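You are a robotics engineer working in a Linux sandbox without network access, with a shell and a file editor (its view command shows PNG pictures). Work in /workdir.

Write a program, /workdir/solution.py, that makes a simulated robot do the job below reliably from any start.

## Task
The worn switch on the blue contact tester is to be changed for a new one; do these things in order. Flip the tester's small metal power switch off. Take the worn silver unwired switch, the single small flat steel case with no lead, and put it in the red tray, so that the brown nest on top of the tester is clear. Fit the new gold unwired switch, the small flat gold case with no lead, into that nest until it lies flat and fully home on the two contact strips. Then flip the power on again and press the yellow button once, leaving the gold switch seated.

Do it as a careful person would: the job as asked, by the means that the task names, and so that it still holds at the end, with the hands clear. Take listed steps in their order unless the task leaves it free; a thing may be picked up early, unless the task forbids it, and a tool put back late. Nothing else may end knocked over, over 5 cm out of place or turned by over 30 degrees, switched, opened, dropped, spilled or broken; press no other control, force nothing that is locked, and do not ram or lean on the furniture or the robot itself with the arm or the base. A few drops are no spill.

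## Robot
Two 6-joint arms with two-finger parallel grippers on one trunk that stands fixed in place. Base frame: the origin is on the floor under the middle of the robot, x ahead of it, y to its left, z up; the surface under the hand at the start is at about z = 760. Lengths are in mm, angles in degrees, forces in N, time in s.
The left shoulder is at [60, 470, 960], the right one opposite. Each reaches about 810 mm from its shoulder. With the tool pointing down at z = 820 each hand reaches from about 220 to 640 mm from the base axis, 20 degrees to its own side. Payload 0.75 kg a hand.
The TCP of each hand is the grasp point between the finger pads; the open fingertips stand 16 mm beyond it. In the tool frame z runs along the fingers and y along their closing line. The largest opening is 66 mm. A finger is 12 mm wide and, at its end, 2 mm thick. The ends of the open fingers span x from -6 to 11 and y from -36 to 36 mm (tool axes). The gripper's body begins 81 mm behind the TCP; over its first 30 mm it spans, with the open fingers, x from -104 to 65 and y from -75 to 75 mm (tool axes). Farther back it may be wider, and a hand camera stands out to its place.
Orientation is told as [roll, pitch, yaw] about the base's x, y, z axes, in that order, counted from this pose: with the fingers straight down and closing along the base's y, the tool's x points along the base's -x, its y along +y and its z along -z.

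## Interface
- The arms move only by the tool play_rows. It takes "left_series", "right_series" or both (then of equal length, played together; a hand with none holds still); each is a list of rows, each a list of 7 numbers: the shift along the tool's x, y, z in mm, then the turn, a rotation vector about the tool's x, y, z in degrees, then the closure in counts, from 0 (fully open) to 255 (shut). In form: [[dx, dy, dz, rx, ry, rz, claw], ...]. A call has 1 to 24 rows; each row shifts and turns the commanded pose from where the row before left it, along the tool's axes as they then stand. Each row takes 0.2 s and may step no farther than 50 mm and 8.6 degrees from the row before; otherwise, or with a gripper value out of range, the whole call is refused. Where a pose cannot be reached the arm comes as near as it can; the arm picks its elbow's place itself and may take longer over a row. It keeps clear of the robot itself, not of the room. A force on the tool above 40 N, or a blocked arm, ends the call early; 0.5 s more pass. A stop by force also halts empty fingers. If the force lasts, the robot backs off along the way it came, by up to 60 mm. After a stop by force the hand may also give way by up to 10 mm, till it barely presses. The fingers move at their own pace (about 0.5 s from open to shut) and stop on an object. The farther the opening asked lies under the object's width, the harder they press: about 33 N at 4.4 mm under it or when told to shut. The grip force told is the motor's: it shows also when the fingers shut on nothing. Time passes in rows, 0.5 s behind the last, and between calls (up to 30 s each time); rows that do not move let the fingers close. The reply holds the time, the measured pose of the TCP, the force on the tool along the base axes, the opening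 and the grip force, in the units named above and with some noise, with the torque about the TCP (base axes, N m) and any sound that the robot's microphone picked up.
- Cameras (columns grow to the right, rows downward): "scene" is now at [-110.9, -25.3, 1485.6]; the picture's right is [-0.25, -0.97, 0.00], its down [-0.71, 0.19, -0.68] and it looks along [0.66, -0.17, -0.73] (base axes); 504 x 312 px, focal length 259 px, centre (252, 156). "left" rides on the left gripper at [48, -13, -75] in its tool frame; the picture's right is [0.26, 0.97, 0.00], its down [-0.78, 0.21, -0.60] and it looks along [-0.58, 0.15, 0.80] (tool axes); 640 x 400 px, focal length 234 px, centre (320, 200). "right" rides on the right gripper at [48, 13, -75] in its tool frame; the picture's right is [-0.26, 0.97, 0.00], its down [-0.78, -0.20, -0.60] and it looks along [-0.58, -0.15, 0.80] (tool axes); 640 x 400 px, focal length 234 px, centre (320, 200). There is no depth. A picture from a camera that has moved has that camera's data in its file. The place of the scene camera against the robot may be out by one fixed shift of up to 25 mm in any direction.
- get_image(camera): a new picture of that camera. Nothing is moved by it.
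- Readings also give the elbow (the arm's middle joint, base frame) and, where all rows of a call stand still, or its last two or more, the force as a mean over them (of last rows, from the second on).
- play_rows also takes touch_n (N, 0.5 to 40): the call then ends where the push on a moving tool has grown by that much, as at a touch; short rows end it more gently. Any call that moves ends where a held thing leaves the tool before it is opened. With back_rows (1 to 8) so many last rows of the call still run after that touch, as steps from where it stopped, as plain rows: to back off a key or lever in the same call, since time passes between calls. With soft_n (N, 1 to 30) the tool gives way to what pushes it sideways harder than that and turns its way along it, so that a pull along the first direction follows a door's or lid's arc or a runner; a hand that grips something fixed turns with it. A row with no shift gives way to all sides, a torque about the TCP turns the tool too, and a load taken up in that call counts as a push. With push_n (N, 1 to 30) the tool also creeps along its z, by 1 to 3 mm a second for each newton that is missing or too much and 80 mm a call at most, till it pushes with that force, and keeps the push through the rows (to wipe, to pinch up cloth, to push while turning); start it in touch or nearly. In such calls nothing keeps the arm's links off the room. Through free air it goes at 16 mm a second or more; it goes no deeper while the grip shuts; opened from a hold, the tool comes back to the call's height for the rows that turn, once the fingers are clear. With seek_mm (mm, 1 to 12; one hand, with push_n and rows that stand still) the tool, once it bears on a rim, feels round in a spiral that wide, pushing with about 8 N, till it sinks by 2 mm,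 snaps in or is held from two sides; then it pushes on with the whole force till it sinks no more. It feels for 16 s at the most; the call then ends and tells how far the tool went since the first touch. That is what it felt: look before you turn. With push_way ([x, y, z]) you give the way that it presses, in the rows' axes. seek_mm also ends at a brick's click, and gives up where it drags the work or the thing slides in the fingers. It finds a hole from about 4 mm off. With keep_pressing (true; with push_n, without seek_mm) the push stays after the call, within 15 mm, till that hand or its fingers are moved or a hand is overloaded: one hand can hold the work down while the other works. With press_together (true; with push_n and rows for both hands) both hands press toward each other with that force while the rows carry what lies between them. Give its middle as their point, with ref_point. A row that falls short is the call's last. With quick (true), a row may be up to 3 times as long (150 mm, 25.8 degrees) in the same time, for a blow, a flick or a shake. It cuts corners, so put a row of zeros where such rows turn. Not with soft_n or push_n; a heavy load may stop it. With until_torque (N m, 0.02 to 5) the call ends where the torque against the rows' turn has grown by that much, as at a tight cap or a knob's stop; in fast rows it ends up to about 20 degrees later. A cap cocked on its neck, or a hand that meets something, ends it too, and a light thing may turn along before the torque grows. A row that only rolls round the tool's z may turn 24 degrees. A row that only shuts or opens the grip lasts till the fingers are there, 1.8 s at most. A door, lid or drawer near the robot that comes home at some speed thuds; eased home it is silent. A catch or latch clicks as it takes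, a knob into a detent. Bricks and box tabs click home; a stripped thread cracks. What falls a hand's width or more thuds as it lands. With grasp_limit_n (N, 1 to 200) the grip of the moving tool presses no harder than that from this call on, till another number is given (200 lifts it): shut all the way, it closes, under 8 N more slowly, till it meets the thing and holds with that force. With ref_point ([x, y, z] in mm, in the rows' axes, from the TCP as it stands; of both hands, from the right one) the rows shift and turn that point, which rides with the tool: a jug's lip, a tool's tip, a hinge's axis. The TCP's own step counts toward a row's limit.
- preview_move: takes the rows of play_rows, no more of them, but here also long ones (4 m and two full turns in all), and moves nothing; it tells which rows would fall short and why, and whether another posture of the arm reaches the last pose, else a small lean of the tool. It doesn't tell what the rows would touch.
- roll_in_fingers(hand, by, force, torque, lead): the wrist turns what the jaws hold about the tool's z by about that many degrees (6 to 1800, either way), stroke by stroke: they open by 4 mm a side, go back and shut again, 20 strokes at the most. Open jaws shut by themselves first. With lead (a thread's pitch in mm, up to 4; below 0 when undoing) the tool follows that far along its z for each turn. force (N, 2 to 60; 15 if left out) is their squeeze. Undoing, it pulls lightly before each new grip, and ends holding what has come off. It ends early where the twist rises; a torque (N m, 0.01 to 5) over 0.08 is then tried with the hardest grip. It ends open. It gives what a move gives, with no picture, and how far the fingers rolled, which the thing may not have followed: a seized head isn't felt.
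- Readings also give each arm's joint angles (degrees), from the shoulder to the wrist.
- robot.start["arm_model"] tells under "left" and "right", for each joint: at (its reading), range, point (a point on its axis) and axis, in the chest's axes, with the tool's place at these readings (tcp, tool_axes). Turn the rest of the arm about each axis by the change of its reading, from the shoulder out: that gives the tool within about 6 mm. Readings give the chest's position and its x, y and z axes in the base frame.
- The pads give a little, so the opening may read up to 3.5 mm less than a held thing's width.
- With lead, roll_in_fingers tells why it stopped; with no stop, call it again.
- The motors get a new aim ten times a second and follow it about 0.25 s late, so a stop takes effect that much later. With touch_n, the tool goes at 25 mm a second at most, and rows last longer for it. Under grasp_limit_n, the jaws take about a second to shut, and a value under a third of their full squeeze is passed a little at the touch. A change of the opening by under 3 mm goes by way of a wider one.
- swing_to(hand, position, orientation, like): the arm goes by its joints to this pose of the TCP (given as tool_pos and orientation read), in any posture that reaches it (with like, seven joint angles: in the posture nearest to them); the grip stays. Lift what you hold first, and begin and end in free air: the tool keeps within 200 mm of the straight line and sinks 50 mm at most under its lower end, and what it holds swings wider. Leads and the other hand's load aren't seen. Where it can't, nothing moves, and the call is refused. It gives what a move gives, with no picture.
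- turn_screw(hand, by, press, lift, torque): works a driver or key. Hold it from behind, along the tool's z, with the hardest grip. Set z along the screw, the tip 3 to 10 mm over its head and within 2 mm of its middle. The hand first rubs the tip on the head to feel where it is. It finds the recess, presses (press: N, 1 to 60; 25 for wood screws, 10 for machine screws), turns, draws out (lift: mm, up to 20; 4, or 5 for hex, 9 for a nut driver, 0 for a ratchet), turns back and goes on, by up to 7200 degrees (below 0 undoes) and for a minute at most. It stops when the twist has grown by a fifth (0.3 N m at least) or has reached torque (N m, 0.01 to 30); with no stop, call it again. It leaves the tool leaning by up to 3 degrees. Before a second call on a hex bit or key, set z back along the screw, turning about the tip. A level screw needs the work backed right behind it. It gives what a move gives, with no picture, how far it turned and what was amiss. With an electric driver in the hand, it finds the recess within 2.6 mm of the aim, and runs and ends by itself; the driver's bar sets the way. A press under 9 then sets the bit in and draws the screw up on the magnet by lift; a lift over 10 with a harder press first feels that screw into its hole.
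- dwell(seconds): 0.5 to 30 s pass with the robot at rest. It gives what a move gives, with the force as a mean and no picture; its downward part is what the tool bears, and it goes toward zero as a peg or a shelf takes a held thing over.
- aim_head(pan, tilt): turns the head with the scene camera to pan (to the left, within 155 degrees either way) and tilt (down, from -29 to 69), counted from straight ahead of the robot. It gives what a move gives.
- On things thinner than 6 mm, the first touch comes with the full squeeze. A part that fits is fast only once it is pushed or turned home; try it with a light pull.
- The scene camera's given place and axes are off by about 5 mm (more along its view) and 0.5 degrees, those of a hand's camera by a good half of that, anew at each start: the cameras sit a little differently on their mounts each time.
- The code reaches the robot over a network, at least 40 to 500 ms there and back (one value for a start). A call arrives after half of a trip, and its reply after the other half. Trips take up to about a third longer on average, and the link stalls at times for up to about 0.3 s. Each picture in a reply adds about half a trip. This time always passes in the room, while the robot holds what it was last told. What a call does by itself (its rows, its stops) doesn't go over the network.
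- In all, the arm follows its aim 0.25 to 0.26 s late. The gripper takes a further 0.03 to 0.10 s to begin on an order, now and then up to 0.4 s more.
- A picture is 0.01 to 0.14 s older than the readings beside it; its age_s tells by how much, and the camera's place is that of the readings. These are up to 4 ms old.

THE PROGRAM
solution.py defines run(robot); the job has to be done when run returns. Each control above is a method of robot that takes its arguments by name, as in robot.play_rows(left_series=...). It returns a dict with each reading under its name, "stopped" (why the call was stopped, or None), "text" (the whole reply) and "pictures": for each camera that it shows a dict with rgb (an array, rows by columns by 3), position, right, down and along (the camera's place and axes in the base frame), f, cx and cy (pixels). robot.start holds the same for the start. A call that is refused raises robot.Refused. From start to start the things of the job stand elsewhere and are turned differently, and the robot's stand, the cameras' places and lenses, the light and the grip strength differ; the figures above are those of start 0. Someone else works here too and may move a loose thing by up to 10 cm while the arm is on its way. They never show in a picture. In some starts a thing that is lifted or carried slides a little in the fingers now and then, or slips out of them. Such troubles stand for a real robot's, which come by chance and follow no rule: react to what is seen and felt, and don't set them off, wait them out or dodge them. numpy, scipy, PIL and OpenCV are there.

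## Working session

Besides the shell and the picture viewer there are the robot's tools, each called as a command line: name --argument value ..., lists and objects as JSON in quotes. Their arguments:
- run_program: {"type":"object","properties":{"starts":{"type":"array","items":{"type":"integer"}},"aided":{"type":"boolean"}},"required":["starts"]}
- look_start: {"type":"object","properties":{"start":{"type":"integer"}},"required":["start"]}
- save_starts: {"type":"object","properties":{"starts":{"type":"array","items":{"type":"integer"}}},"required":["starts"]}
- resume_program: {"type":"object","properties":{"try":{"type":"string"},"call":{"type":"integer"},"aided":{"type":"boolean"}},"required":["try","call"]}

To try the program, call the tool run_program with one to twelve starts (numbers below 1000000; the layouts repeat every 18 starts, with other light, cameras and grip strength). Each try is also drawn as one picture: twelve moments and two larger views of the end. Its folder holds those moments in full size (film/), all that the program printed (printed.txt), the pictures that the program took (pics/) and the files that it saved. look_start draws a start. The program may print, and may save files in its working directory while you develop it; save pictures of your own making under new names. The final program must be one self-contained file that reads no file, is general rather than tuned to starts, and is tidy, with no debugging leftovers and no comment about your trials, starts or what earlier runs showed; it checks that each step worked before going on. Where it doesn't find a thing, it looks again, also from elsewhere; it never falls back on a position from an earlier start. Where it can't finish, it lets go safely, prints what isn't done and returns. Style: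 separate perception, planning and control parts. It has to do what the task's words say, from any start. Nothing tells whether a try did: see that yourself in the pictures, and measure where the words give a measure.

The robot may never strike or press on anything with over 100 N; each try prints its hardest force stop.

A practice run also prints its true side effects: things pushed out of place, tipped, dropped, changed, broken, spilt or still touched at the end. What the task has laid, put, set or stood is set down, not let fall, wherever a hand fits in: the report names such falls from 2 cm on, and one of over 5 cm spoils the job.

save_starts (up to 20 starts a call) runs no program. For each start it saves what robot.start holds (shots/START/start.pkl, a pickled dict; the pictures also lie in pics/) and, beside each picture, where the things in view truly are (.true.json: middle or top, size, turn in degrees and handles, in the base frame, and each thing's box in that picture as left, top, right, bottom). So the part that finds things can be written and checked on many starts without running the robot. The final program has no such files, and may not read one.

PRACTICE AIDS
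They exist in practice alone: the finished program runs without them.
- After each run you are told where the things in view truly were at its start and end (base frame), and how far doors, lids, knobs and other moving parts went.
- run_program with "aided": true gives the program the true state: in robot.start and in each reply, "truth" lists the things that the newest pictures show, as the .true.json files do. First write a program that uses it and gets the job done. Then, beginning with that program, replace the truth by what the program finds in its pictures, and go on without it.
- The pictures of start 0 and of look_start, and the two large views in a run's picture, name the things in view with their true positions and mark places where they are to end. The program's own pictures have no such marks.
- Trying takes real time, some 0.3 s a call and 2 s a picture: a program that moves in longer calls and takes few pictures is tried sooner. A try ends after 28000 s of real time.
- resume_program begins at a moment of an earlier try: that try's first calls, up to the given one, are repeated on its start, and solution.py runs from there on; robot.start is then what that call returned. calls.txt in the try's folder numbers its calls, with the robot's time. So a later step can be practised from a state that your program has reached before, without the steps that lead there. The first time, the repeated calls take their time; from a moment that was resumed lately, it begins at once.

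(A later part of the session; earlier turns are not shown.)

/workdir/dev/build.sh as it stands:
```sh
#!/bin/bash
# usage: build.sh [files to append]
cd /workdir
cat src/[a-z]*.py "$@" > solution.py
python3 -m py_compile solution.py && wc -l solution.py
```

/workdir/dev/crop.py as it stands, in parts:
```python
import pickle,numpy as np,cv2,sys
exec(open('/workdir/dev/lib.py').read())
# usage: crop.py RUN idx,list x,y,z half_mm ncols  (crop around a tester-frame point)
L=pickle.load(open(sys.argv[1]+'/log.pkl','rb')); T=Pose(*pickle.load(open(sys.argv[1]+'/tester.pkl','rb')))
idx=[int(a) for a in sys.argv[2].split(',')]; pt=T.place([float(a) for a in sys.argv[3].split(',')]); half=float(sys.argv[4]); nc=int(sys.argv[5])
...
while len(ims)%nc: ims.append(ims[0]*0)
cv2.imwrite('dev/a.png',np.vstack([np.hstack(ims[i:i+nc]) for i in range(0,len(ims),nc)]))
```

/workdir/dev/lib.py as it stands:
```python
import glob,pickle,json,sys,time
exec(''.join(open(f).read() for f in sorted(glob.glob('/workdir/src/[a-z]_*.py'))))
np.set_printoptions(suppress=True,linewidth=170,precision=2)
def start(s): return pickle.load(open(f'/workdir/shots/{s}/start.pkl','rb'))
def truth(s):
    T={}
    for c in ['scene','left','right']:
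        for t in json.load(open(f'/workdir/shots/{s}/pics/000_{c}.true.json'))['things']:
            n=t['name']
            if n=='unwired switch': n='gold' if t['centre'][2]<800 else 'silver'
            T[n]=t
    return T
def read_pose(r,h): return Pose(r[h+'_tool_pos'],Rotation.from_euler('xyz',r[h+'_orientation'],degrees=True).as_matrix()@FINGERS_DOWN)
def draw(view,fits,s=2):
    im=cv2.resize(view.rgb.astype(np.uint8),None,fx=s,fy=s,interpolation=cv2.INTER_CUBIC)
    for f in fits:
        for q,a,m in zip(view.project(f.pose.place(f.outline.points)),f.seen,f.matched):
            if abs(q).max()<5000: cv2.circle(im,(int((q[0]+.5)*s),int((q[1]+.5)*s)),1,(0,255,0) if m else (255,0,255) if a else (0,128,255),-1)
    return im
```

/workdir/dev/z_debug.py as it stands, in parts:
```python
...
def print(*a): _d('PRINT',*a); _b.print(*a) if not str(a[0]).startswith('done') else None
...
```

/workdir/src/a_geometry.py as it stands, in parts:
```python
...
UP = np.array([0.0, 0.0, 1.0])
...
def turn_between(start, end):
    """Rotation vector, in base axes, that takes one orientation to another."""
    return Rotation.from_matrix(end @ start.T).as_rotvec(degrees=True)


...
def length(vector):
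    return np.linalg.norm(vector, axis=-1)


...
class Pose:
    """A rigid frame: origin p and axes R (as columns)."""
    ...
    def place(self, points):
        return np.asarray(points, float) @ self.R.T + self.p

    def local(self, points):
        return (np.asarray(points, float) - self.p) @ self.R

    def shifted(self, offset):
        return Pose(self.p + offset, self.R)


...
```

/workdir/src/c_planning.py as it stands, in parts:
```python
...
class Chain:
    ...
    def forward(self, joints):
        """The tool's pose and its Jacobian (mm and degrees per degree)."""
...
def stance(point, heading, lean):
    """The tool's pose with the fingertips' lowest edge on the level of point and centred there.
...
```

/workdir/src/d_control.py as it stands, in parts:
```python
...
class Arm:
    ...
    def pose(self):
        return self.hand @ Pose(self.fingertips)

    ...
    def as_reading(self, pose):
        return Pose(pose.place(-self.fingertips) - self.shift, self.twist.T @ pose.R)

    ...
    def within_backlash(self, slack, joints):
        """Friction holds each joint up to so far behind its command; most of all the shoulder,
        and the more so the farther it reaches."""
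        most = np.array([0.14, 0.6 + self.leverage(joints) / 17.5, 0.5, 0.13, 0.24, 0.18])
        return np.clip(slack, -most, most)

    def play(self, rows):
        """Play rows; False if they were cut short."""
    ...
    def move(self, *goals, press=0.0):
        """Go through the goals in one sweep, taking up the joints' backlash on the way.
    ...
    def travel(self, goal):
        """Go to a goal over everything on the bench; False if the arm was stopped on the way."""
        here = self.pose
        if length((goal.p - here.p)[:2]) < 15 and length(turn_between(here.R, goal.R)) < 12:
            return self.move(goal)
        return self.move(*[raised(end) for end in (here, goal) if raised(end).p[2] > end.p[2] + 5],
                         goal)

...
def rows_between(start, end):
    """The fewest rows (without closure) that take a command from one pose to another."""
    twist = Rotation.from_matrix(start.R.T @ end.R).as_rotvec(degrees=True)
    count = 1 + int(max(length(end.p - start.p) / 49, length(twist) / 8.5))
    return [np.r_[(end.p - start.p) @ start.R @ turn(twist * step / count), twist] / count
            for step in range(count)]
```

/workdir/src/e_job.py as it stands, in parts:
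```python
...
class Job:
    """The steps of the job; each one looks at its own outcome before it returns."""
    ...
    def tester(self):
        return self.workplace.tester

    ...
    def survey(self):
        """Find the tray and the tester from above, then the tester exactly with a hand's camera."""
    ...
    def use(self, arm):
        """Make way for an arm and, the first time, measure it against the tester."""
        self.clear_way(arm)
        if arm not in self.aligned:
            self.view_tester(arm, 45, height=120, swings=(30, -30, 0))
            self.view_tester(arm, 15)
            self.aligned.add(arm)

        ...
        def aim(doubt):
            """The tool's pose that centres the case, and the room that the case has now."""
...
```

run_program --starts '[2,3]' --aided true

```text
start 2: the program ran to its end; ended at 168 s after 119 calls; force stops 0; side effects: none; picture: runs/013_start2/film.png
truly, at the start (base frame, mm): tester power switch middle [501.0, 7.0, 839.0], turned to 18.0 degrees (shut -18.0, open 18.0); unwired switch middle [500.0, 115.0, 836.0], turned -90.0 degrees; red parts tray top [320.0, -120.0, 763.0], turned -90.0 degrees; unwired switch middle [340.0, 100.0, 764.0], turned -90.0 degrees; tester nest top [500.0, 132.0, 830.0], turned -90.0 degrees; test button middle [497.0, 60.0, 827.0], slid to -0.0 (shut 0.0, open 4.0); parts tray middle [320.0, -120.0, 780.0], turned -90.0 degrees; heat dial middle [514.0, -231.0, 845.0], turned to 0.0 degrees (shut 0.0, open 180.0); wired switch middle [314.0, 449.0, 843.0], turned -47.0 degrees
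truly, at the end (base frame, mm): tester power switch middle [501.0, 7.0, 839.0], turned to 18.0 degrees (shut -18.0, open 18.0); unwired switch middle [340.0, -90.0, 768.0], turned 174.0 degrees; red parts tray top [322.0, -122.0, 763.0], turned -91.0 degrees; unwired switch middle [500.0, 132.0, 834.0], turned -90.0 degrees; tester nest top [500.0, 132.0, 830.0], turned -90.0 degrees; test button middle [497.0, 60.0, 827.0], slid to -0.0 (shut 0.0, open 4.0); wired switch middle [346.0, 544.0, 858.0], turned -72.0 degrees; cooling fan switch middle [510.0, -286.0, 852.0], turned to -18.0 degrees (shut -18.0, open 18.0); wired switch middle [328.0, 596.0, 870.0], turned -100.0 degrees; white sleeve bunch middle [475.0, 458.0, 822.0], turned -87.0 degrees; wired switch middle [401.0, 566.0, 858.0], turned -91.0 degrees; switch bunch middle [464.0, 509.0, 821.0], turned -90.0 degrees; switch bunch middle [473.0, 430.0, 789.0], turned -90.0 degrees; heat dial middle [514.0, -231.0, 845.0], turned to 0.0 degrees (shut 0.0, open 180.0); wired switch middle [386.0, 598.0, 857.0], turned -75.0 degrees; wired switch middle [310.0, 563.0, 789.0], turned -81.0 degrees
truly, parts that move: tester power switch turns from -18 (shut) to 18 (open) degrees: 18 at the start, -18 to 18 on the way, 18 at the end; test button slides from 0 (shut) to 4 (open) mm: -0 at the start, -0 to 4 on the way, -0 at the end; heat dial turns from 0 (shut) to 180 (open) degrees: 0 at the start, 0 to 0 on the way, 0 at the end; cooling fan switch turns from -18 (shut) to 18 (open) degrees: -18 at the start, -18 to -18 on the way, -18 at the end
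[{'name': 'unwired switch', 'centre': [499.0, 134.0, 834.0], 'size': [24.0, 19.0, 8.0], 'yaw': -90.0, 'tilt': 0, 'foot_top_z': [830.0, 838.0]}]
3 l tip[0.3 1.2 6.2] h-15 l10 w0.0 [2.4, -3.3, 10.4] 
8 l tip[0.9 0.3 6.3] h-15 l10 w0.0 [-14.2, 13.6, 6.1] 
14 l tip[ 1.4 -0.2  6.2] h-15 l10 w0.0 [-10.4, 10.2, 14.0] 
20 l tip[ 1.2 -0.3  6.1] h-15 l10 w0.0 [11.4, -8.9, 15.9] 
28 l tip[ 1.7 -0.7  5.9] h-15 l10 w0.0 [-10.2, 9.4, 21.5] [{'name': 'unwired switch', 'centre': [501.0, 132.0, 834.0], 'size': [24.0, 19.0, 8.0], 'yaw': -90.0, 'tilt': 0, 'foot_top_z': [830.0, 838.0]}]
[{'name': 'unwired switch', 'centre': [500.0, 132.0, 834.0], 'size': [24.0, 19.0, 8.0], 'yaw': -90.0, 'tilt': 0, 'foot_top_z': [830.0, 838.0]}]

start 3: the program ran to its end; ended at 200 s after 140 calls; force stops 1, the hardest at 48 N; side effects: none; picture: runs/013_start3/film.png
truly, at the start (base frame, mm): tester power switch middle [501.0, 107.0, 839.0], turned to 18.0 degrees (shut -18.0, open 18.0); red parts tray top [320.0, -20.0, 763.0], turned -90.0 degrees; unwired switch middle [340.0, 200.0, 764.0], turned -90.0 degrees; tester nest top [500.0, 232.0, 830.0], turned -90.0 degrees; test button middle [497.0, 160.0, 827.0], slid to -0.0 (shut 0.0, open 4.0); parts tray middle [320.0, -20.0, 780.0], turned -90.0 degrees; wired switch middle [314.0, 549.0, 843.0], turned -47.0 degrees; white sleeve bunch middle [475.0, 558.0, 822.0], turned -87.0 degrees; switch bunch middle [473.0, 530.0, 789.0], turned -90.0 degrees; switch bunch middle [536.0, 482.0, 805.0], turned -90.0 degrees; white sleeve bunch middle [540.0, 529.0, 828.0], turned -91.0 degrees; switch bunch middle [463.0, 609.0, 821.0], turned -90.0 degrees; heat dial middle [514.0, -131.0, 845.0], turned to 0.0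 degrees (shut 0.0, open 180.0); wired switch middle [346.0, 644.0, 858.0], turned -72.0 degrees; wired switch middle [327.0, 600.0, 805.0], turned -159.0 degrees; cooling fan switch middle [510.0, -186.0, 852.0], turned to -18.0 degrees (shut -18.0, open 18.0)
truly, at the end (base frame, mm): tester power switch middle [501.0, 107.0, 839.0], turned to 18.0 degrees (shut -18.0, open 18.0); unwired switch middle [343.0, -21.0, 768.0], turned -148.0 degrees; red parts tray top [321.0, -21.0, 763.0], turned -90.0 degrees; unwired switch middle [497.0, 232.0, 834.0], turned -89.0 degrees; tester nest top [500.0, 232.0, 830.0], turned -90.0 degrees; test button middle [497.0, 160.0, 827.0], slid to -0.0 (shut 0.0, open 4.0); wired switch middle [314.0, 549.0, 843.0], turned -47.0 degrees; wired switch middle [346.0, 644.0, 858.0], turned -72.0 degrees; white sleeve bunch middle [475.0, 558.0, 822.0], turned -87.0 degrees; switch bunch middle [473.0, 530.0, 789.0], turned -90.0 degrees; heat dial middle [514.0, -131.0, 845.0], turned to 0.0 degrees (shut 0.0, open 180.0); switch bunch middle [463.0, 609.0, 821.0], turned -90.0 degrees; switch bunch middle [536.0, 482.0, 805.0], turned -90.0 degrees; wired switch middle [401.0, 666.0, 858.0], turned -91.0 degrees; white sleeve bunch middle [540.0, 529.0, 828.0], turned -91.0 degrees; wired switch middle [328.0, 696.0, 870.0], turned -100.0 degrees
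truly, parts that move: tester power switch turns from -18 (shut) to 18 (open) degrees: 18 at the start, -18 to 18 on the way, 18 at the end; test button slides from 0 (shut) to 4 (open) mm: -0 at the start, -0 to 4 on the way, -0 at the end; heat dial turns from 0 (shut) to 180 (open) degrees: 0 at the start, 0 to 0 on the way, 0 at the end; cooling fan switch turns from -18 (shut) to 18 (open) degrees: -18 at the start, -18 to -18 on the way, -18 at the end
gold switch: the case has been turned; looking again
gold switch: the case is no longer there; looking again
[{'name': 'unwired switch', 'centre': [498.0, 232.0, 834.0], 'size': [24.0, 19.0, 8.0], 'yaw': -89.0, 'tilt': 0, 'foot_top_z': [830.0, 838.0]}]
3 l tip[-0.4  0.2  4.9] h0 l0 w0.0 [-8.6, 4.9, 10.0] 
8 l tip[ 0.2 -0.2  4.9] h-0 l0 w0.0 [-10.7, 5.9, 9.4] 
14 l tip[-0.  -0.2  4.9] h0 l0 w0.0 [7.9, -3.3, 7.3] 
20 l tip[ 0.4 -0.1  5. ] h-0 l0 w0.0 [-15.8, 10.1, 17.5] 
28 l tip[ 0.5 -0.3  4.9] h-0 l0 w0.0 [6.6, -2.8, 18.4] [{'name': 'unwired switch', 'centre': [499.0, 232.0, 834.0], 'size': [24.0, 19.0, 8.0], 'yaw': -89.0, 'tilt': 0, 'foot_top_z': [830.0, 838.0]}]
[{'name': 'unwired switch', 'centre': [497.0, 232.0, 834.0], 'size': [24.0, 19.0, 8.0], 'yaw': -89.0, 'tilt': 0, 'foot_top_z': [830.0, 838.0]}]
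```

```bash
cd /workdir; cat > dev/last.py <<'E'
import pickle,numpy as np,cv2,sys
exec(open('/workdir/dev/lib.py').read())
# last look of each run, cropped on the tester's panel
ims=[]
for run in sys.argv[1:]:
    L=pickle.load(open(run+'/log.pkl','rb')); T=Pose(*pickle.load(open(run+'/tester.pkl','rb')))
    e=L[-1]; cam=Pose(*e['pose']); l=cam.local(T.place([25,-35,0])); px=l[:2]*e['f']/l[2]+e['c']; h=95*e['f']/l[2]
    s=190/h; M=np.array([[-s,0,190+s*px[0]],[0,-s,120+s*px[1]]])
    im=cv2.warpAffine(np.ascontiguousarray(e['rgb'][:,:,::-1]),M,(380,240),flags=cv2.INTER_CUBIC)
    cv2.putText(im,run.split('/')[-1],(5,20),0,0.6,(0,255,255),2); ims.append(im)
nc=min(4,len(ims))
while len(ims)%nc: ims.append(ims[0]*0)
cv2.imwrite('dev/a.png',np.vstack([np.hstack(ims[i:i+nc]) for i in range(0,len(ims),nc)]))
E
python3 dev/last.py runs/013_start2 runs/013_start3; grep -n -E 'SOUND|STOP' runs/013_start[23]/trace.txt; sed -E 's/ +/ /g' runs/013_start3/trace.txt | sed -n '/LOCATE gold/,/GOLD_IS/p' | cut -c1-170
```

```text
runs/013_start2/trace.txt:33:  SOUND [('heard', 'click')]
runs/013_start2/trace.txt:179:  SOUND [('heard', 'click')]
runs/013_start2/trace.txt:202:  SOUND [('heard', 'click')]
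runs/013_start3/trace.txt:32:  SOUND [('heard', 'click')]
runs/013_start3/trace.txt:135:  STOP stopped in row 4 (left hand): the force on the tool passed its limit at 48 N (the readings are from after the stop); the commanded pose is now the measured one [] [2.8, -1.2, 5.2]
runs/013_start3/trace.txt:241:  SOUND [('heard', 'click')]
runs/013_start3/trace.txt:262:  SOUND [('heard', 'click')]
LOCATE gold
USE
 move t76.3 l tip[-216.2 -59.1 45.4] h-0 l0 w65.7 miss [-3.4 -0.1 2.4] 
 grip 66 l tip[-216.2 -59.1 45.4] h-0 l0 w65.7
 look#11 l tip[-216.6 -59.3 45.2] h-0 l0 w65.7
 cases 760 | [-152.6 -35.6 -72. ] y89.9 t0.8 q2.24 w0.50 | [-180.7 -158.9 -72. ] y40.7 t0.1 q1.20 w-0.03
 cases 832 | [-224.2 -131.8 0. ] y-127.5 t0.5 q1.35 w-0.03 | [-209. -130.6 0. ] y136.1 t0.2 q1.26 w0.00
 cases 823 | [-189.6 -153.3 -9.2] y115.8 t0.4 q1.34 w0.65 | [-208.7 -134.7 -9.2] y143.4 t0.2 q1.31 w-0.03
PLAN 5 ('left', -1, 0) direct
USE
PICK
 move t80.5 l tip[-155.2 -32.9 -43. ] h-1 l0 w65.7 miss [-2.4 2.7 0.9] 
 grip 48 l tip[-155.1 -32.5 -43.4] h-1 l0 w47.9
 look#12 l tip[-155.1 -32.6 -43.6] h-1 l0 w47.9
 cases 760 | [-158.3 -32.5 -71.9] y89.4 t1.3 q2.09 w0.52
 move t83.1 l tip[-162.3 -29.2 -62. ] h-2 l1 w47.9 miss [-3.7 3.4 -2.1] 
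 move t84.0 l tip[-160.8 -29.4 -62.4] h-2 l1 w47.9 miss [-2.3 3. -2.4] 
 move t84.9 l tip[-157.7 -31.9 -60.2] h-2 l0 w47.9 miss [ 0.6 0.5 -0.2] 
 move t86.0 l tip[-159.9 -31.3 -73.1] h-2 l0 w47.1 miss [-1.5 1.3 -1.1] {'press': 7.0} [0.3, -0.1, 19.7]
 touch True
 correct [0. 0. 1.1] [0. 0. 0.]
 look#13 l tip[-160.2 -31.5 -71.7] h-2 l0 w47.1
 cases 760 | [-158.3 -33.8 -71.4] y89.0 t3.4 q1.89 w0.58
 grip 0 l tip[-160.5 -35.6 -72.4] h-1 l1 w23.0
SEAT
 move t91.7 l tip[-2.7 1. 20.1] h-1 l0 w23.0 miss [-2.5 1. -5. ] 
 look#14 l tip[-3.2 0.9 19.9] h-1 l0 w23.0
 correct [ 1.3 -0.4 -1.1] [-0.1 -0.5 -0. ]
 held [ 0.8 0. 15.6] -> [-0.2 -0. 15.3] [ 0. -2.2 -0.8] 0.87 [ 1.4 0.5 19.4] y91.0 t2.7
 move t93.1 l tip[-4.6 0.9 4.5] h-1 l0 w23.0 miss [-1.3 0.9 -3.6] 
 move t94.0 l tip[-4.3 0.2 6.2] h-2 l0 w23.0 miss [-1. 0.1 -1.9] 
 look#15 l tip[-4.5 0.1 6.3] h-2 l0 w23.0
 correct [-0.2 -0.2 0.6] [0.2 0.2 0.2]
 held [-0.2 -0. 15.3] -> [-0.2 -0. 15. ] [ 0. -1.1 -0.6] 0.85 [-1.6 -0.1 7.9] y91.4 t3.6
 move t95.2 l tip[-5.6 0.6 3. ] h-1 l0 w23.0 miss [-2.3 0.5 -3.1] 
 move t96.1 l tip[-2.8 0.8 5.2] h-1 l0 w23.0 miss [ 0.4 0.8 -0.9] 
 move t97.0 l tip[-1.9 0.4 5.8] h-1 l1 w23.0 miss [ 1.3 0.4 -0.3] 
 move t97.8 l tip[-4.7 0.6 5.8] h-1 l1 w23.0 miss [-1.4 0.6 -0.3] 
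 move t98.7 l tip[-3.5 -0.5 7.4] h-1 l1 w23.0 miss [-0.3 -0.6 1.4] 
 move t99.8 l tip[-4.5 1.1 -2.1] h-2 l0 w23.0 miss [-1.2 1.1 -1.2] {'press': 7.0} [2.0, -1.9, 12.1]
 touch True
 look#16 l tip[-4.9 1. -1.8] h-2 l0 w23.0
 correct [ 0.1 -0.2 -0.3] [0.1 0. 0.1]
 held [-0.2 -0. 15. ] -> [-1.2 -0.1 15.1] [-0. 0.3 0.8] 0.55 [-0.7 0.7 -1.1] y90.5 t3.5
LET_GO
 grip 33 l tip[-4.4 -0.2 -2.4] h-2 l1 w25.3
 STOP stopped in row 4 (left hand): the force on the tool passed its limit at 48 N (the readings are from after the stop); the commanded pose is now the measured one [] [
 move t107.1 l tip[-3.4 -1. 7.9] h-1 l1 w25.8 miss [ 1.3 -0.8 -35.1] 
LOCATE gold
USE
 move t109.4 l tip[-38.4 -9.9 59.3] h-0 l1 w32.9 miss [ -2.8 0.8 -10.7] 
 grip 66 l tip[-39.5 -10.3 59. ] h0 l1 w65.9
 look#17 l tip[-39.9 -10.6 59.4] h0 l1 w65.9
 correct [-0.3 0.4 -0.2] [-0.2 0.2 -0.4]
 cases 760 | [ 54.8 39.6 -72. ] y-0.5 t0.1 q1.79 w0.76 | [ 55.2 -17. -72. ] y140.3 t0.0 q1.33 w0.74
 cases 832 | [-3. -0.6 -0. ] y90.6 t0.4 q2.14 w0.55 | [ 50. -45.1 -0. ] y90.3 t0.6 q1.73 w0.06
 cases 823 | [ 2.1 1.6 -9.2] y86.3 t0.3 q1.87 w0.54 | [25.7 61.5 -9.2] y162.6 t0.1 q1.43 w-0.05
GOLD_IS_SEATED
LOCATE gold
USE
 move t121.2 l tip[-34.2 -9.6 71.3] h-0 l0 w58.0 miss [-1.2 1.3 1.3] 
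 grip 66 l tip[-35.6 -9.4 71.2] h0 l0 w65.9
 look#20 l tip[-35.8 -9.7 71.7] h0 l0 w65.9
 correct [-0.2 0.4 0. ] [-0.1 0.3 -0.3]
 cases 760 | [ 50.6 37.8 -72. ] y-0.0 t0.4 q1.66 w0.77 | [ 58.5 92.1 -72. ] y-126.2 t0.1 q1.37 w-0.06
 cases 832 | [-2.9 -0.4 0.1] y90.5 t0.8 q2.29 w0.54 | [-17.8 128.1 0. ] y74.2 t0.6 q1.58 w0.06
 cases 823 | [ 3.2 2. -9.2] y97.4 t0.1 q1.87 w0.55 | [29.6 61. -9.2] y-120.3 t0.2 q1.48 w-0.03
GOLD_IS_SEATED
LOCATE gold
USE
 move t138.8 l tip[-32.5 -2.3 71.9] h-0 l0 w58.0 miss [-0.8 1.8 1.9] 
 grip 66 l tip[-33. -2.6 72. ] h-0 l0 w65.9
 look#23 l tip[-33.4 -2.7 72.3] h-0 l0 w65.9
 correct [-1.2 -5.2 0.2] [-0.1 0.5 -0.3]
 cases 760 | [ 49.8 36.5 -72. ] y-0.7 t0.1 q1.79 w0.77 | [ 55.7 90.2 -72. ] y151.1 t0.2 q1.42 w-0.06
 cases 832 | [-2.8 -0.4 0.1] y90.7 t1.1 q2.31 w0.53 | [-17.3 127. 0. ] y150.6 t0.5 q1.54 w0.08
 cases 823 | [ 2.8 1.4 -9.2] y100.8 t0.0 q1.84 w0.55 | [ 57.3 -45.1 -9.2] y-146.0 t0.1 q1.41 w0.07
GOLD_IS_SEATED
```

View /workdir/dev/a.png

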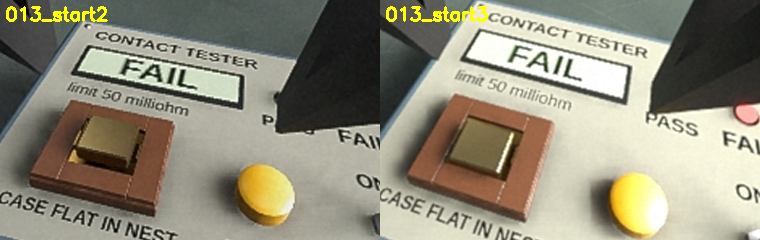

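```bash
cd /workdir; sed -E 's/ +/ /g' runs/013_start3/trace.txt | sed -n '/GOLD_IS/,/GOLD_IS/p' | grep -v '^ move' | head -42 | cut -c1-170; for r in 012_start2 013_start2 013_start3; do sed -E 's/ +/ /g' runs/$r/trace.txt | sed -n '/^PICK/,/LOCATE_TRAY/p' | grep -E 'move|grip' | head -8| cut -c1-150; echo; done
```

```text
GOLD_IS_SEATED
 grip 66 l tip[-22. -7. 41.8] h0 l1 w65.9
 look#18 l tip[-22.2 -7.1 42.1] h0 l1 w65.9
 correct [ 0. -0.1 -0.1] [-0.1 -0.1 0.1]
 seated [-1.7 0.4 -1.9] y91.8 t5.0 share 0.95 room 1.0 warm 0.54
PLAN 4 ('left', -1, 0) direct
USE
PICK
 grip 48 l tip[-2.5 1.2 25.4] h-1 l0 w47.9
 look#19 l tip[-2.9 0.8 25.4] h-1 l0 w47.9
 correct [ 0.4 -0.1 0.1] [ 0. -0.1 0.1]
 cases 760 | [ 5.6 -23.3 -72. ] y-0.1 t0.1 q1.50 w0.67 | [ -0.9 -1.9 -72. ] y90.7 t0.6 q1.29 w0.72
 cases 832 | [-2.9 2.2 0.1] y179.7 t0.4 q2.08 w0.54 | [-19.7 13.6 0. ] y61.1 t0.1 q1.14 w0.70
 cases 823 | [ 2. 4.5 -9.2] y179.6 t0.7 q1.90 w0.52 | [-17.8 17. -9.2] y150.6 t0.3 q1.14 w0.70
PRINT gold switch: the case has been turned; looking again
LET_GO
 grip 58 l tip[-2.9 1. 24.2] h-1 l0 w58.0
LOCATE gold
USE
 grip 66 l tip[-35.6 -9.4 71.2] h0 l0 w65.9
 look#20 l tip[-35.8 -9.7 71.7] h0 l0 w65.9
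 correct [-0.2 0.4 0. ] [-0.1 0.3 -0.3]
 cases 760 | [ 50.6 37.8 -72. ] y-0.0 t0.4 q1.66 w0.77 | [ 58.5 92.1 -72. ] y-126.2 t0.1 q1.37 w-0.06
 cases 832 | [-2.9 -0.4 0.1] y90.5 t0.8 q2.29 w0.54 | [-17.8 128.1 0. ] y74.2 t0.6 q1.58 w0.06
 cases 823 | [ 3.2 2. -9.2] y97.4 t0.1 q1.87 w0.55 | [29.6 61. -9.2] y-120.3 t0.2 q1.48 w-0.03
GOLD_IS_SEATED
GOLD_IS_SEATED
 grip 66 l tip[-19.5 -8.4 47.8] h-0 l0 w65.9
 look#24 l tip[-19.8 -8.6 47.7] h-0 l0 w65.9
 correct [ 0. 0. -0.1] [-0. -0.1 0.1]
 seated [ 0.4 0.5 -2. ] y91.6 t2.9 share 0.86 room 2.2 warm 0.53
 look#25 l tip[-1.2 0.7 27.7] h0 l0 w65.9
 correct [ 0.3 -0.3 0.1] [ 0.1 -0.1 0.1]
 grip 0 l tip[ 0.4 1.4 27.1] h0 l0 w0.0
GOLD_IS_SEATED
 move t50.6 l tip[ -0.5 -16. 34.3] h2 l8 w65.9 miss [-1.1 0.5 5.6] 
 grip 48 l tip[ -0.3 -15.9 33.5] h2 l8 w48.0
 move t53.7 l tip[ -2. -15.7 8.7] h2 l8 w48.0 miss [-2.3 0.4 -4. ] 
 move t54.6 l tip[ -0.1 -16.5 9.7] h2 l8 w48.0 miss [-0.4 -0.4 -3. ] 
 move t56.0 l tip[ 1.7 -15.4 -0.3] h3 l8 w48.0 miss [ 0.9 1.6 -2.8] 
 move t56.8 l tip[ 0.9 -15.8 -2. ] h3 l8 w48.0 miss [ 0.2 1.1 -4.5] 
 move t57.7 l tip[ -0.2 -16.8 -1.7] h3 l8 w48.0 miss [-0.7 0.2 -4.2] 
 move t58.5 l tip[ 0.5 -17.9 5.1] h3 l8 w48.0 miss [-0.2 -0.7 2.7] 

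 move t47.8 l tip[ -0.7 -15.6 31.3] h3 l8 w65.9 miss [-1.3 1. 2.6] 
 grip 48 l tip[ -0.3 -15.4 30.6] h3 l8 w48.0
 move t51.0 l tip[ -2.4 -14.3 6.1] h2 l7 w48.0 miss [-2.7 1.5 -6.6] 
 move t51.9 l tip[ 0.1 -16.7 7.3] h3 l8 w48.0 miss [-0.3 -0.6 -5.4] 
 move t52.8 l tip[ 1.4 -17.6 14. ] h3 l8 w48.0 miss [ 0.9 -1.3 1.3] 
 move t54.2 l tip[ 0.8 -15. 2.9] h2 l8 w48.0 miss [0.1 1.7 0.4] 
 grip 0 l tip[ 0.5 -15.2 -0.1] h2 l8 w23.0
 move t84.4 l tip[-160.2 -23.1 -42.2] h2 l8 w65.9 miss [-1.1 -0.3 1.1] 

 move t47.8 l tip[ -0.3 -15.5 30.9] h-1 l8 w65.9 miss [-0.7 0.4 2.2] 
 grip 48 l tip[ 0.2 -14.6 30.1] h-1 l8 w48.1
 move t51.0 l tip[ 0.2 -14.9 12.6] h-0 l8 w48.1 miss [-0.3 0.8 -0.1] 
 move t52.3 l tip[ -0. -15.4 2.5] h-0 l8 w48.1 miss [-0.5 0.5 -0. ] 
 grip 0 l tip[ -0. -15.8 1.7] h-0 l8 w22.8
 move t80.5 l tip[-155.2 -32.9 -43. ] h-1 l0 w65.7 miss [-2.4 2.7 0.9] 
 grip 48 l tip[-155.1 -32.5 -43.4] h-1 l0 w47.9
 move t83.1 l tip[-162.3 -29.2 -62. ] h-2 l1 w47.9 miss [-3.7 3.4 -2.1] 
```

```bash
cd /workdir; cat > dev/expE.py <<'E'

def _nudge(self, goal, gain=1.0, relax=True):
    target = self.as_reading(goal)
    weights = np.array([1, 1, 1, 0.4, 0.4, 0.4])
    error = np.r_[target.p - self.reading.p, turn_between(self.reading.R, target.R)]
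    jacobian = self.chain.forward(self.joints)[1] * weights[:, None] * [1, 0, 1, 1, 1, 1]
    step = np.linalg.lstsq(jacobian, weights * error, rcond=None)[0]
    slack = self.within_backlash(12 * step, self.joints) * gain
    aims = [self.aim, self.joints + step + slack]
    poses = [self.chain.forward(aim)[0] for aim in aims]
    j0 = self.joints
    self.aim = aims[-1]
    self.play([row for s in zip(poses, poses[1:]) for row in rows_between(*s)])
    _R.append(('n', j0, step, self.aim.copy(), self.joints, self.pose.p - goal.p))
    self.aim = self.joints + self.within_backlash(self.aim - self.joints, self.joints)
_R=[]
def run(robot):
    job = Job(robot); job.survey(); arm = job.arms[0]; job.use(arm)
    rng = np.random.default_rng(0)
    for point in (job.tester.p + 35 * UP, np.array([300, 250, 860.0])):
        base = stance(point, 0, 8)
        arm.travel(base)
        for mode in ('move', 'nudge'):
            E = []
            for k in range(20):
                goal = base.shifted(rng.uniform(-2.5, 2.5, 3))
                if mode == 'move': arm.move(goal)
                else: _nudge(arm, goal)
                E.append(np.r_[arm.pose.p - goal.p, length(turn_between(arm.pose.R, goal.R))])
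            E = np.array(E); _b.print(mode, 'rms', np.sqrt((E ** 2).mean(0)), 'max', abs(E).max(0))
    _pk.dump(_R, open('R.pkl', 'wb'))
E
dev/build.sh dev/z_debug.py dev/expE.py
```

```text
1450 solution.py
```

run_program --starts '[2,8]' --aided true

```text
start 2: the program ran to its end; ended at 97 s after 95 calls; force stops 0; side effects: none; picture: runs/014_start2/film.png
truly, at the start (base frame, mm): tester power switch middle [501.0, 7.0, 839.0], turned to 18.0 degrees (shut -18.0, open 18.0); unwired switch middle [500.0, 115.0, 836.0], turned -90.0 degrees; red parts tray top [320.0, -120.0, 763.0], turned -90.0 degrees; unwired switch middle [340.0, 100.0, 764.0], turned -90.0 degrees; tester nest top [500.0, 132.0, 830.0], turned -90.0 degrees; test button middle [497.0, 60.0, 827.0], slid to -0.0 (shut 0.0, open 4.0); parts tray middle [320.0, -120.0, 780.0], turned -90.0 degrees; heat dial middle [514.0, -231.0, 845.0], turned to 0.0 degrees (shut 0.0, open 180.0); wired switch middle [314.0, 449.0, 843.0], turned -47.0 degrees
truly, at the end (base frame, mm): tester power switch middle [501.0, 7.0, 839.0], turned to 18.0 degrees (shut -18.0, open 18.0); unwired switch middle [500.0, 115.0, 836.0], turned -90.0 degrees; red parts tray top [320.0, -120.0, 763.0], turned -90.0 degrees; unwired switch middle [340.0, 100.0, 764.0], turned -90.0 degrees; tester nest top [500.0, 132.0, 830.0], turned -90.0 degrees; test button middle [497.0, 60.0, 827.0], slid to -0.0 (shut 0.0, open 4.0); wired switch middle [314.0, 449.0, 843.0], turned -47.0 degrees; switch bunch middle [473.0, 430.0, 789.0], turned -90.0 degrees; white sleeve bunch middle [475.0, 458.0, 822.0], turned -87.0 degrees; switch bunch middle [536.0, 382.0, 805.0], turned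 -90.0 degrees; switch bunch middle [464.0, 509.0, 821.0], turned -90.0 degrees; wired switch middle [346.0, 544.0, 858.0], turned -72.0 degrees; white sleeve bunch middle [540.0, 429.0, 828.0], turned -91.0 degrees; cooling fan switch middle [510.0, -286.0, 852.0], turned to -18.0 degrees (shut -18.0, open 18.0); wired switch middle [310.0, 563.0, 789.0], turned -81.0 degrees; wired switch middle [401.0, 566.0, 858.0], turned -91.0 degrees
truly, parts that move: tester power switch turns from -18 (shut) to 18 (open) degrees: 18 at the start, 18 to 18 on the way, 18 at the end; test button slides from 0 (shut) to 4 (open) mm: -0 at the start, -0 to -0 on the way, -0 at the end; heat dial turns from 0 (shut) to 180 (open) degrees: 0 at the start, 0 to 0 on the way, 0 at the end; cooling fan switch turns from -18 (shut) to 18 (open) degrees: -18 at the start, -18 to -18 on the way, -18 at the end
move rms [0.9 0.8 2.9 0.4] max [2.2 1.9 8.2 1.1]
nudge rms [1.1 0.9 1.4 1.2] max [2.1 1.7 2.9 2. ]
move rms [0.9 1.  1.  0.4] max [2.1 2.9 1.8 0.7]
nudge rms [0.9 0.8 0.7 0.9] max [2.1 1.8 1.8 1.5]

start 8: the program ran to its end; ended at 106 s after 96 calls; force stops 2, the hardest at 40 N; side effects: none; picture: runs/014_start8/film.png
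truly, at the start (base frame, mm): tester power switch middle [551.0, -43.0, 839.0], turned to 18.0 degrees (shut -18.0, open 18.0); unwired switch middle [554.0, 70.0, 836.0], turned -45.0 degrees; red parts tray top [418.0, -228.0, 763.0], turned 160.0 degrees; unwired switch middle [369.0, -80.0, 764.0], turned 137.0 degrees; tester nest top [550.0, 82.0, 830.0], turned -90.0 degrees; test button middle [547.0, 10.0, 827.0], slid to -0.0 (shut 0.0, open 4.0); parts tray middle [418.0, -228.0, 780.0], turned 160.0 degrees; wired switch middle [364.0, 399.0, 843.0], turned -47.0 degrees; heat dial middle [564.0, -281.0, 845.0], turned to 0.0 degrees (shut 0.0, open 180.0)
truly, at the end (base frame, mm): tester power switch middle [551.0, -43.0, 839.0], turned to 18.0 degrees (shut -18.0, open 18.0); unwired switch middle [554.0, 70.0, 836.0], turned -45.0 degrees; red parts tray top [418.0, -228.0, 763.0], turned 160.0 degrees; unwired switch middle [369.0, -80.0, 764.0], turned 137.0 degrees; tester nest top [550.0, 82.0, 830.0], turned -90.0 degrees; test button middle [547.0, 10.0, 827.0], slid to -0.0 (shut 0.0, open 4.0); wired switch middle [364.0, 399.0, 843.0], turned -47.0 degrees; steel case middle [317.0, 431.0, 764.0], turned -110.0 degrees; switch bunch middle [523.0, 380.0, 789.0], turned -90.0 degrees; wired switch middle [396.0, 494.0, 858.0], turned -72.0 degrees; white sleeve bunch middle [525.0, 408.0, 822.0], turned -87.0 degrees; switch bunch middle [513.0, 459.0, 821.0], turned -90.0 degrees; wired switch middle [360.0, 513.0, 789.0], turned -81.0 degrees; steel case middle [333.0, 513.0, 764.0], turned -106.0 degrees; switch bunch middle [586.0, 332.0, 805.0], turned -90.0 degrees; wired switch middle [378.0, 546.0, 870.0], turned -100.0 degrees
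truly, parts that move: tester power switch turns from -18 (shut) to 18 (open) degrees: 18 at the start, 18 to 18 on the way, 18 at the end; test button slides from 0 (shut) to 4 (open) mm: -0 at the start, -0 to -0 on the way, -0 at the end; heat dial turns from 0 (shut) to 180 (open) degrees: 0 at the start, 0 to 0 on the way, 0 at the end
move rms [5.1 4.1 6.6 0.6] max [ 7.4  6.1 15.2  1.5]
nudge rms [ 1.4  1.4 11.2  1.9] max [ 2.5  3.4 22.   3.8]
move rms [0.8 0.7 1.  0.3] max [1.7 1.4 3.8 0.5]
nudge rms [0.8 0.7 0.6 0.9] max [1.9 1.2 1.5 1.6]
```

```bash
cd /workdir; sed -E 's/ +/ /g' runs/014_start8/trace.txt | head -48 | cut -c1-200; python3 - <<'E'
import pickle,numpy as np
np.set_printoptions(suppress=True,linewidth=200,precision=2)
R=pickle.load(open('runs/014_start8/R.pkl','rb'))
for r in R[:8]: print(r[1],r[2],r[3]-r[4],r[5])
E
```

```text
[38.49 59.14 27.39 -1.04 85.73 39.11] [ 0.07  0.   -0.13 -0.12 -1.78  0.01] [ 0.03 -0.71 -0.64  0.14  1.   -0.09] [ 1.24 -1.28 -7.98]
[38.67 59.85 27.39 -1.44 82.71 39.38] [-0.2   0.   -2.1   0.3   2.37 -0.39] [-0.15  2.5  -2.61  0.09  1.1   0.07] [ 0.98 -1.08 15.77]
[38.48 57.35 27.4  -1.09 84.23 38.74] [-0.13  0.    3.1  -0.04 -1.22  0.2 ] [0. 0. 0. 0. 0. 0.] [ -1.94   1.9  -14.88]
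[38.36 59.85 28.23 -1.26 84.   38.81] [ 0.13 -0.   -3.28  0.11  2.17  0.2 ] [ 0.15  1.46 -2.94  0.06  1.57  0.2 ] [-0.27 -0.03  2.65]
[38.49 58.39 27.39 -1.08 84.84 38.99] [-0.22 -0.    0.93 -0.04 -0.96 -0.16] [-0.22 -0.29  1.43  0.03 -0.95 -0.22] [-0.44 -0.06  1.69]
[38.35 58.69 27.39 -1.28 84.59 38.87] [ 0.05  0.   -0.1   0.13 -0.26  0.08] [ 0.1   0.24 -0.6   0.35  0.25  0.05] [ 1.84 -0.99  2.38]
[38.44 58.44 27.39 -1.36 83.84 39.08] [-0.14 -0.    0.7   0.24 -0.74 -0.22] [-0.13 -0.65  1.18  0.08 -0.48 -0.27] [-0.49  0.31 -3.53]
[38.29 59.09 27.41 -1.07 83.34 38.95] [ 0.12 -0.   -0.73 -0.08  1.1   0.01] [ 0.22  0.76 -1.21 -0.2   0.55  0.13] [0.77 0.16 4.43]sed: can't read runs/014_start8/trace.txt: No such file or directory
```

```bash
cd /workdir; python3 - <<'E'
import pickle,numpy as np
np.set_printoptions(suppress=True,linewidth=200,precision=2)
for run,sl in(('014_start2',slice(0,20)),('014_start2',slice(20,40)),('014_start8',slice(20,40))):
    R=pickle.load(open(f'runs/{run}/R.pkl','rb'))[sl]
    step=np.array([r[2] for r in R]); got=np.array([r[4]-r[1] for r in R]); slack=np.array([r[3]-r[4] for r in R])
    print(run,R[0][1]); 
    big=abs(step)>0.1
    print(' over',np.array([np.mean(((got-step)*np.sign(step))[big[:,j],j]) if big[:,j].any() else 0 for j in range(6)]),'sd',np.array([np.std(((got-step)*np.sign(step))[big[:,j],j]) if big[:,j].any() else 0 for j in range(6)]),'shoulder moved rms',got[:,1].std())
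    if sl.start==0:
        for s,g in zip(step,got): print(s,g)
E
```

```text
014_start2 [40.08 41.1  61.41 -7.39 71.54 41.86]
 over [-0.02  0.    0.01  0.02  0.07  0.  ] sd [0.09 0.   0.31 0.23 0.26 0.12] shoulder moved rms 0.05101848778325969
[ 0.1   0.    0.07  0.13  0.3  -0.04] [ 0.34  0.05  0.1  -0.11  0.47 -0.01]
[-0.34  0.   -0.71  0.28  0.59 -0.21] [-0.23  0.04 -0.59  0.56  0.48 -0.37]
[-0.23 -0.    0.04 -0.27  0.87  0.07] [-0.17 -0.07  0.2  -0.07  0.87  0.04]
[ 0.09  0.   -0.56 -0.2   0.39  0.12] [ 0.16  0.01 -0.03 -0.48  0.31  0.4 ]
[-0.32 -0.   -0.12  0.27 -0.55 -0.46] [-0.37  0.02 -0.57  0.25 -0.47 -0.38]
[ 0.19 -0.   -0.07  0.04  0.3  -0.02] [ 0.26 -0.06 -0.11  0.01  0.04  0.04]
[-0.19  0.    0.44  0.03 -0.96 -0.14] [-0.05  0.01  0.35  0.03 -0.8  -0.11]
[-0.   -0.    0.   -0.01  0.52  0.1 ] [-0.13 -0.01  0.02  0.02  0.52  0.26]
[ 0.07 -0.    0.06 -0.02  0.18 -0.2 ] [ 0.02 -0.03  0.38 -0.09  0.1  -0.22]
[ 0.11  0.   -0.23  0.07 -1.16  0.08] [ 0.13 -0.06 -0.4   0.02 -1.15  0.2 ]
[-0.36 -0.    0.95  0.05 -0.26 -0.36] [-0.44 -0.05  0.9   0.06 -0.39 -0.36]
[ 0.1  -0.   -0.79  0.03  1.34 -0.11] [-0.01  0.12 -1.45  0.08  1.7  -0.  ]
[ 0.36 -0.    0.46 -0.08  0.65  0.15] [ 0.43 -0.05  0.06 -0.16  1.19  0.04]
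[-0.11  0.    1.21  0.05 -2.76  0.16] [-0.04 -0.05  1.3   0.04 -2.64  0.24]
[-0.24  0.   -0.04  0.03  0.22 -0.25] [-0.25  0.05 -0.28  0.08  0.56 -0.21]
[ 0.31 -0.   -0.51 -0.04  0.51  0.17] [ 0.13 -0.05 -0.39  0.01  0.31  0.08]
[ 0.23 -0.    0.24 -0.08  0.56  0.19] [ 0.38 -0.06  0.07 -0.18  1.36  0.29]
[-0.13 -0.    0.88  0.07 -1.7   0.  ] [-0.05  0.06  0.7   0.02 -1.6   0.06]
[-0.25 -0.   -0.78  0.1   0.13 -0.36] [-0.18 -0.02 -0.9   0.16  0.26 -0.23]
[ 0.04  0.    0.95 -0.1  -0.14  0.09] [ 0.    0.01  1.29 -0.1  -0.32  0.07]
014_start2 [ 48.14   1.23 125.69 -10.2   48.28  54.49]
 over [ 0.01  0.    0.06  0.06 -0.13  0.01] sd [0.15 0.   0.16 0.22 0.26 0.32] shoulder moved rms 0.03583115924589604
014_start8 [ 41.49  -0.49 127.74  -2.37  45.02  43.86]
 over [ 0.01  0.   -0.03  0.07 -0.06  0.14] sd [0.15 0.   0.17 0.27 0.23 0.33] shoulder moved rms 0.03008405626828478
```

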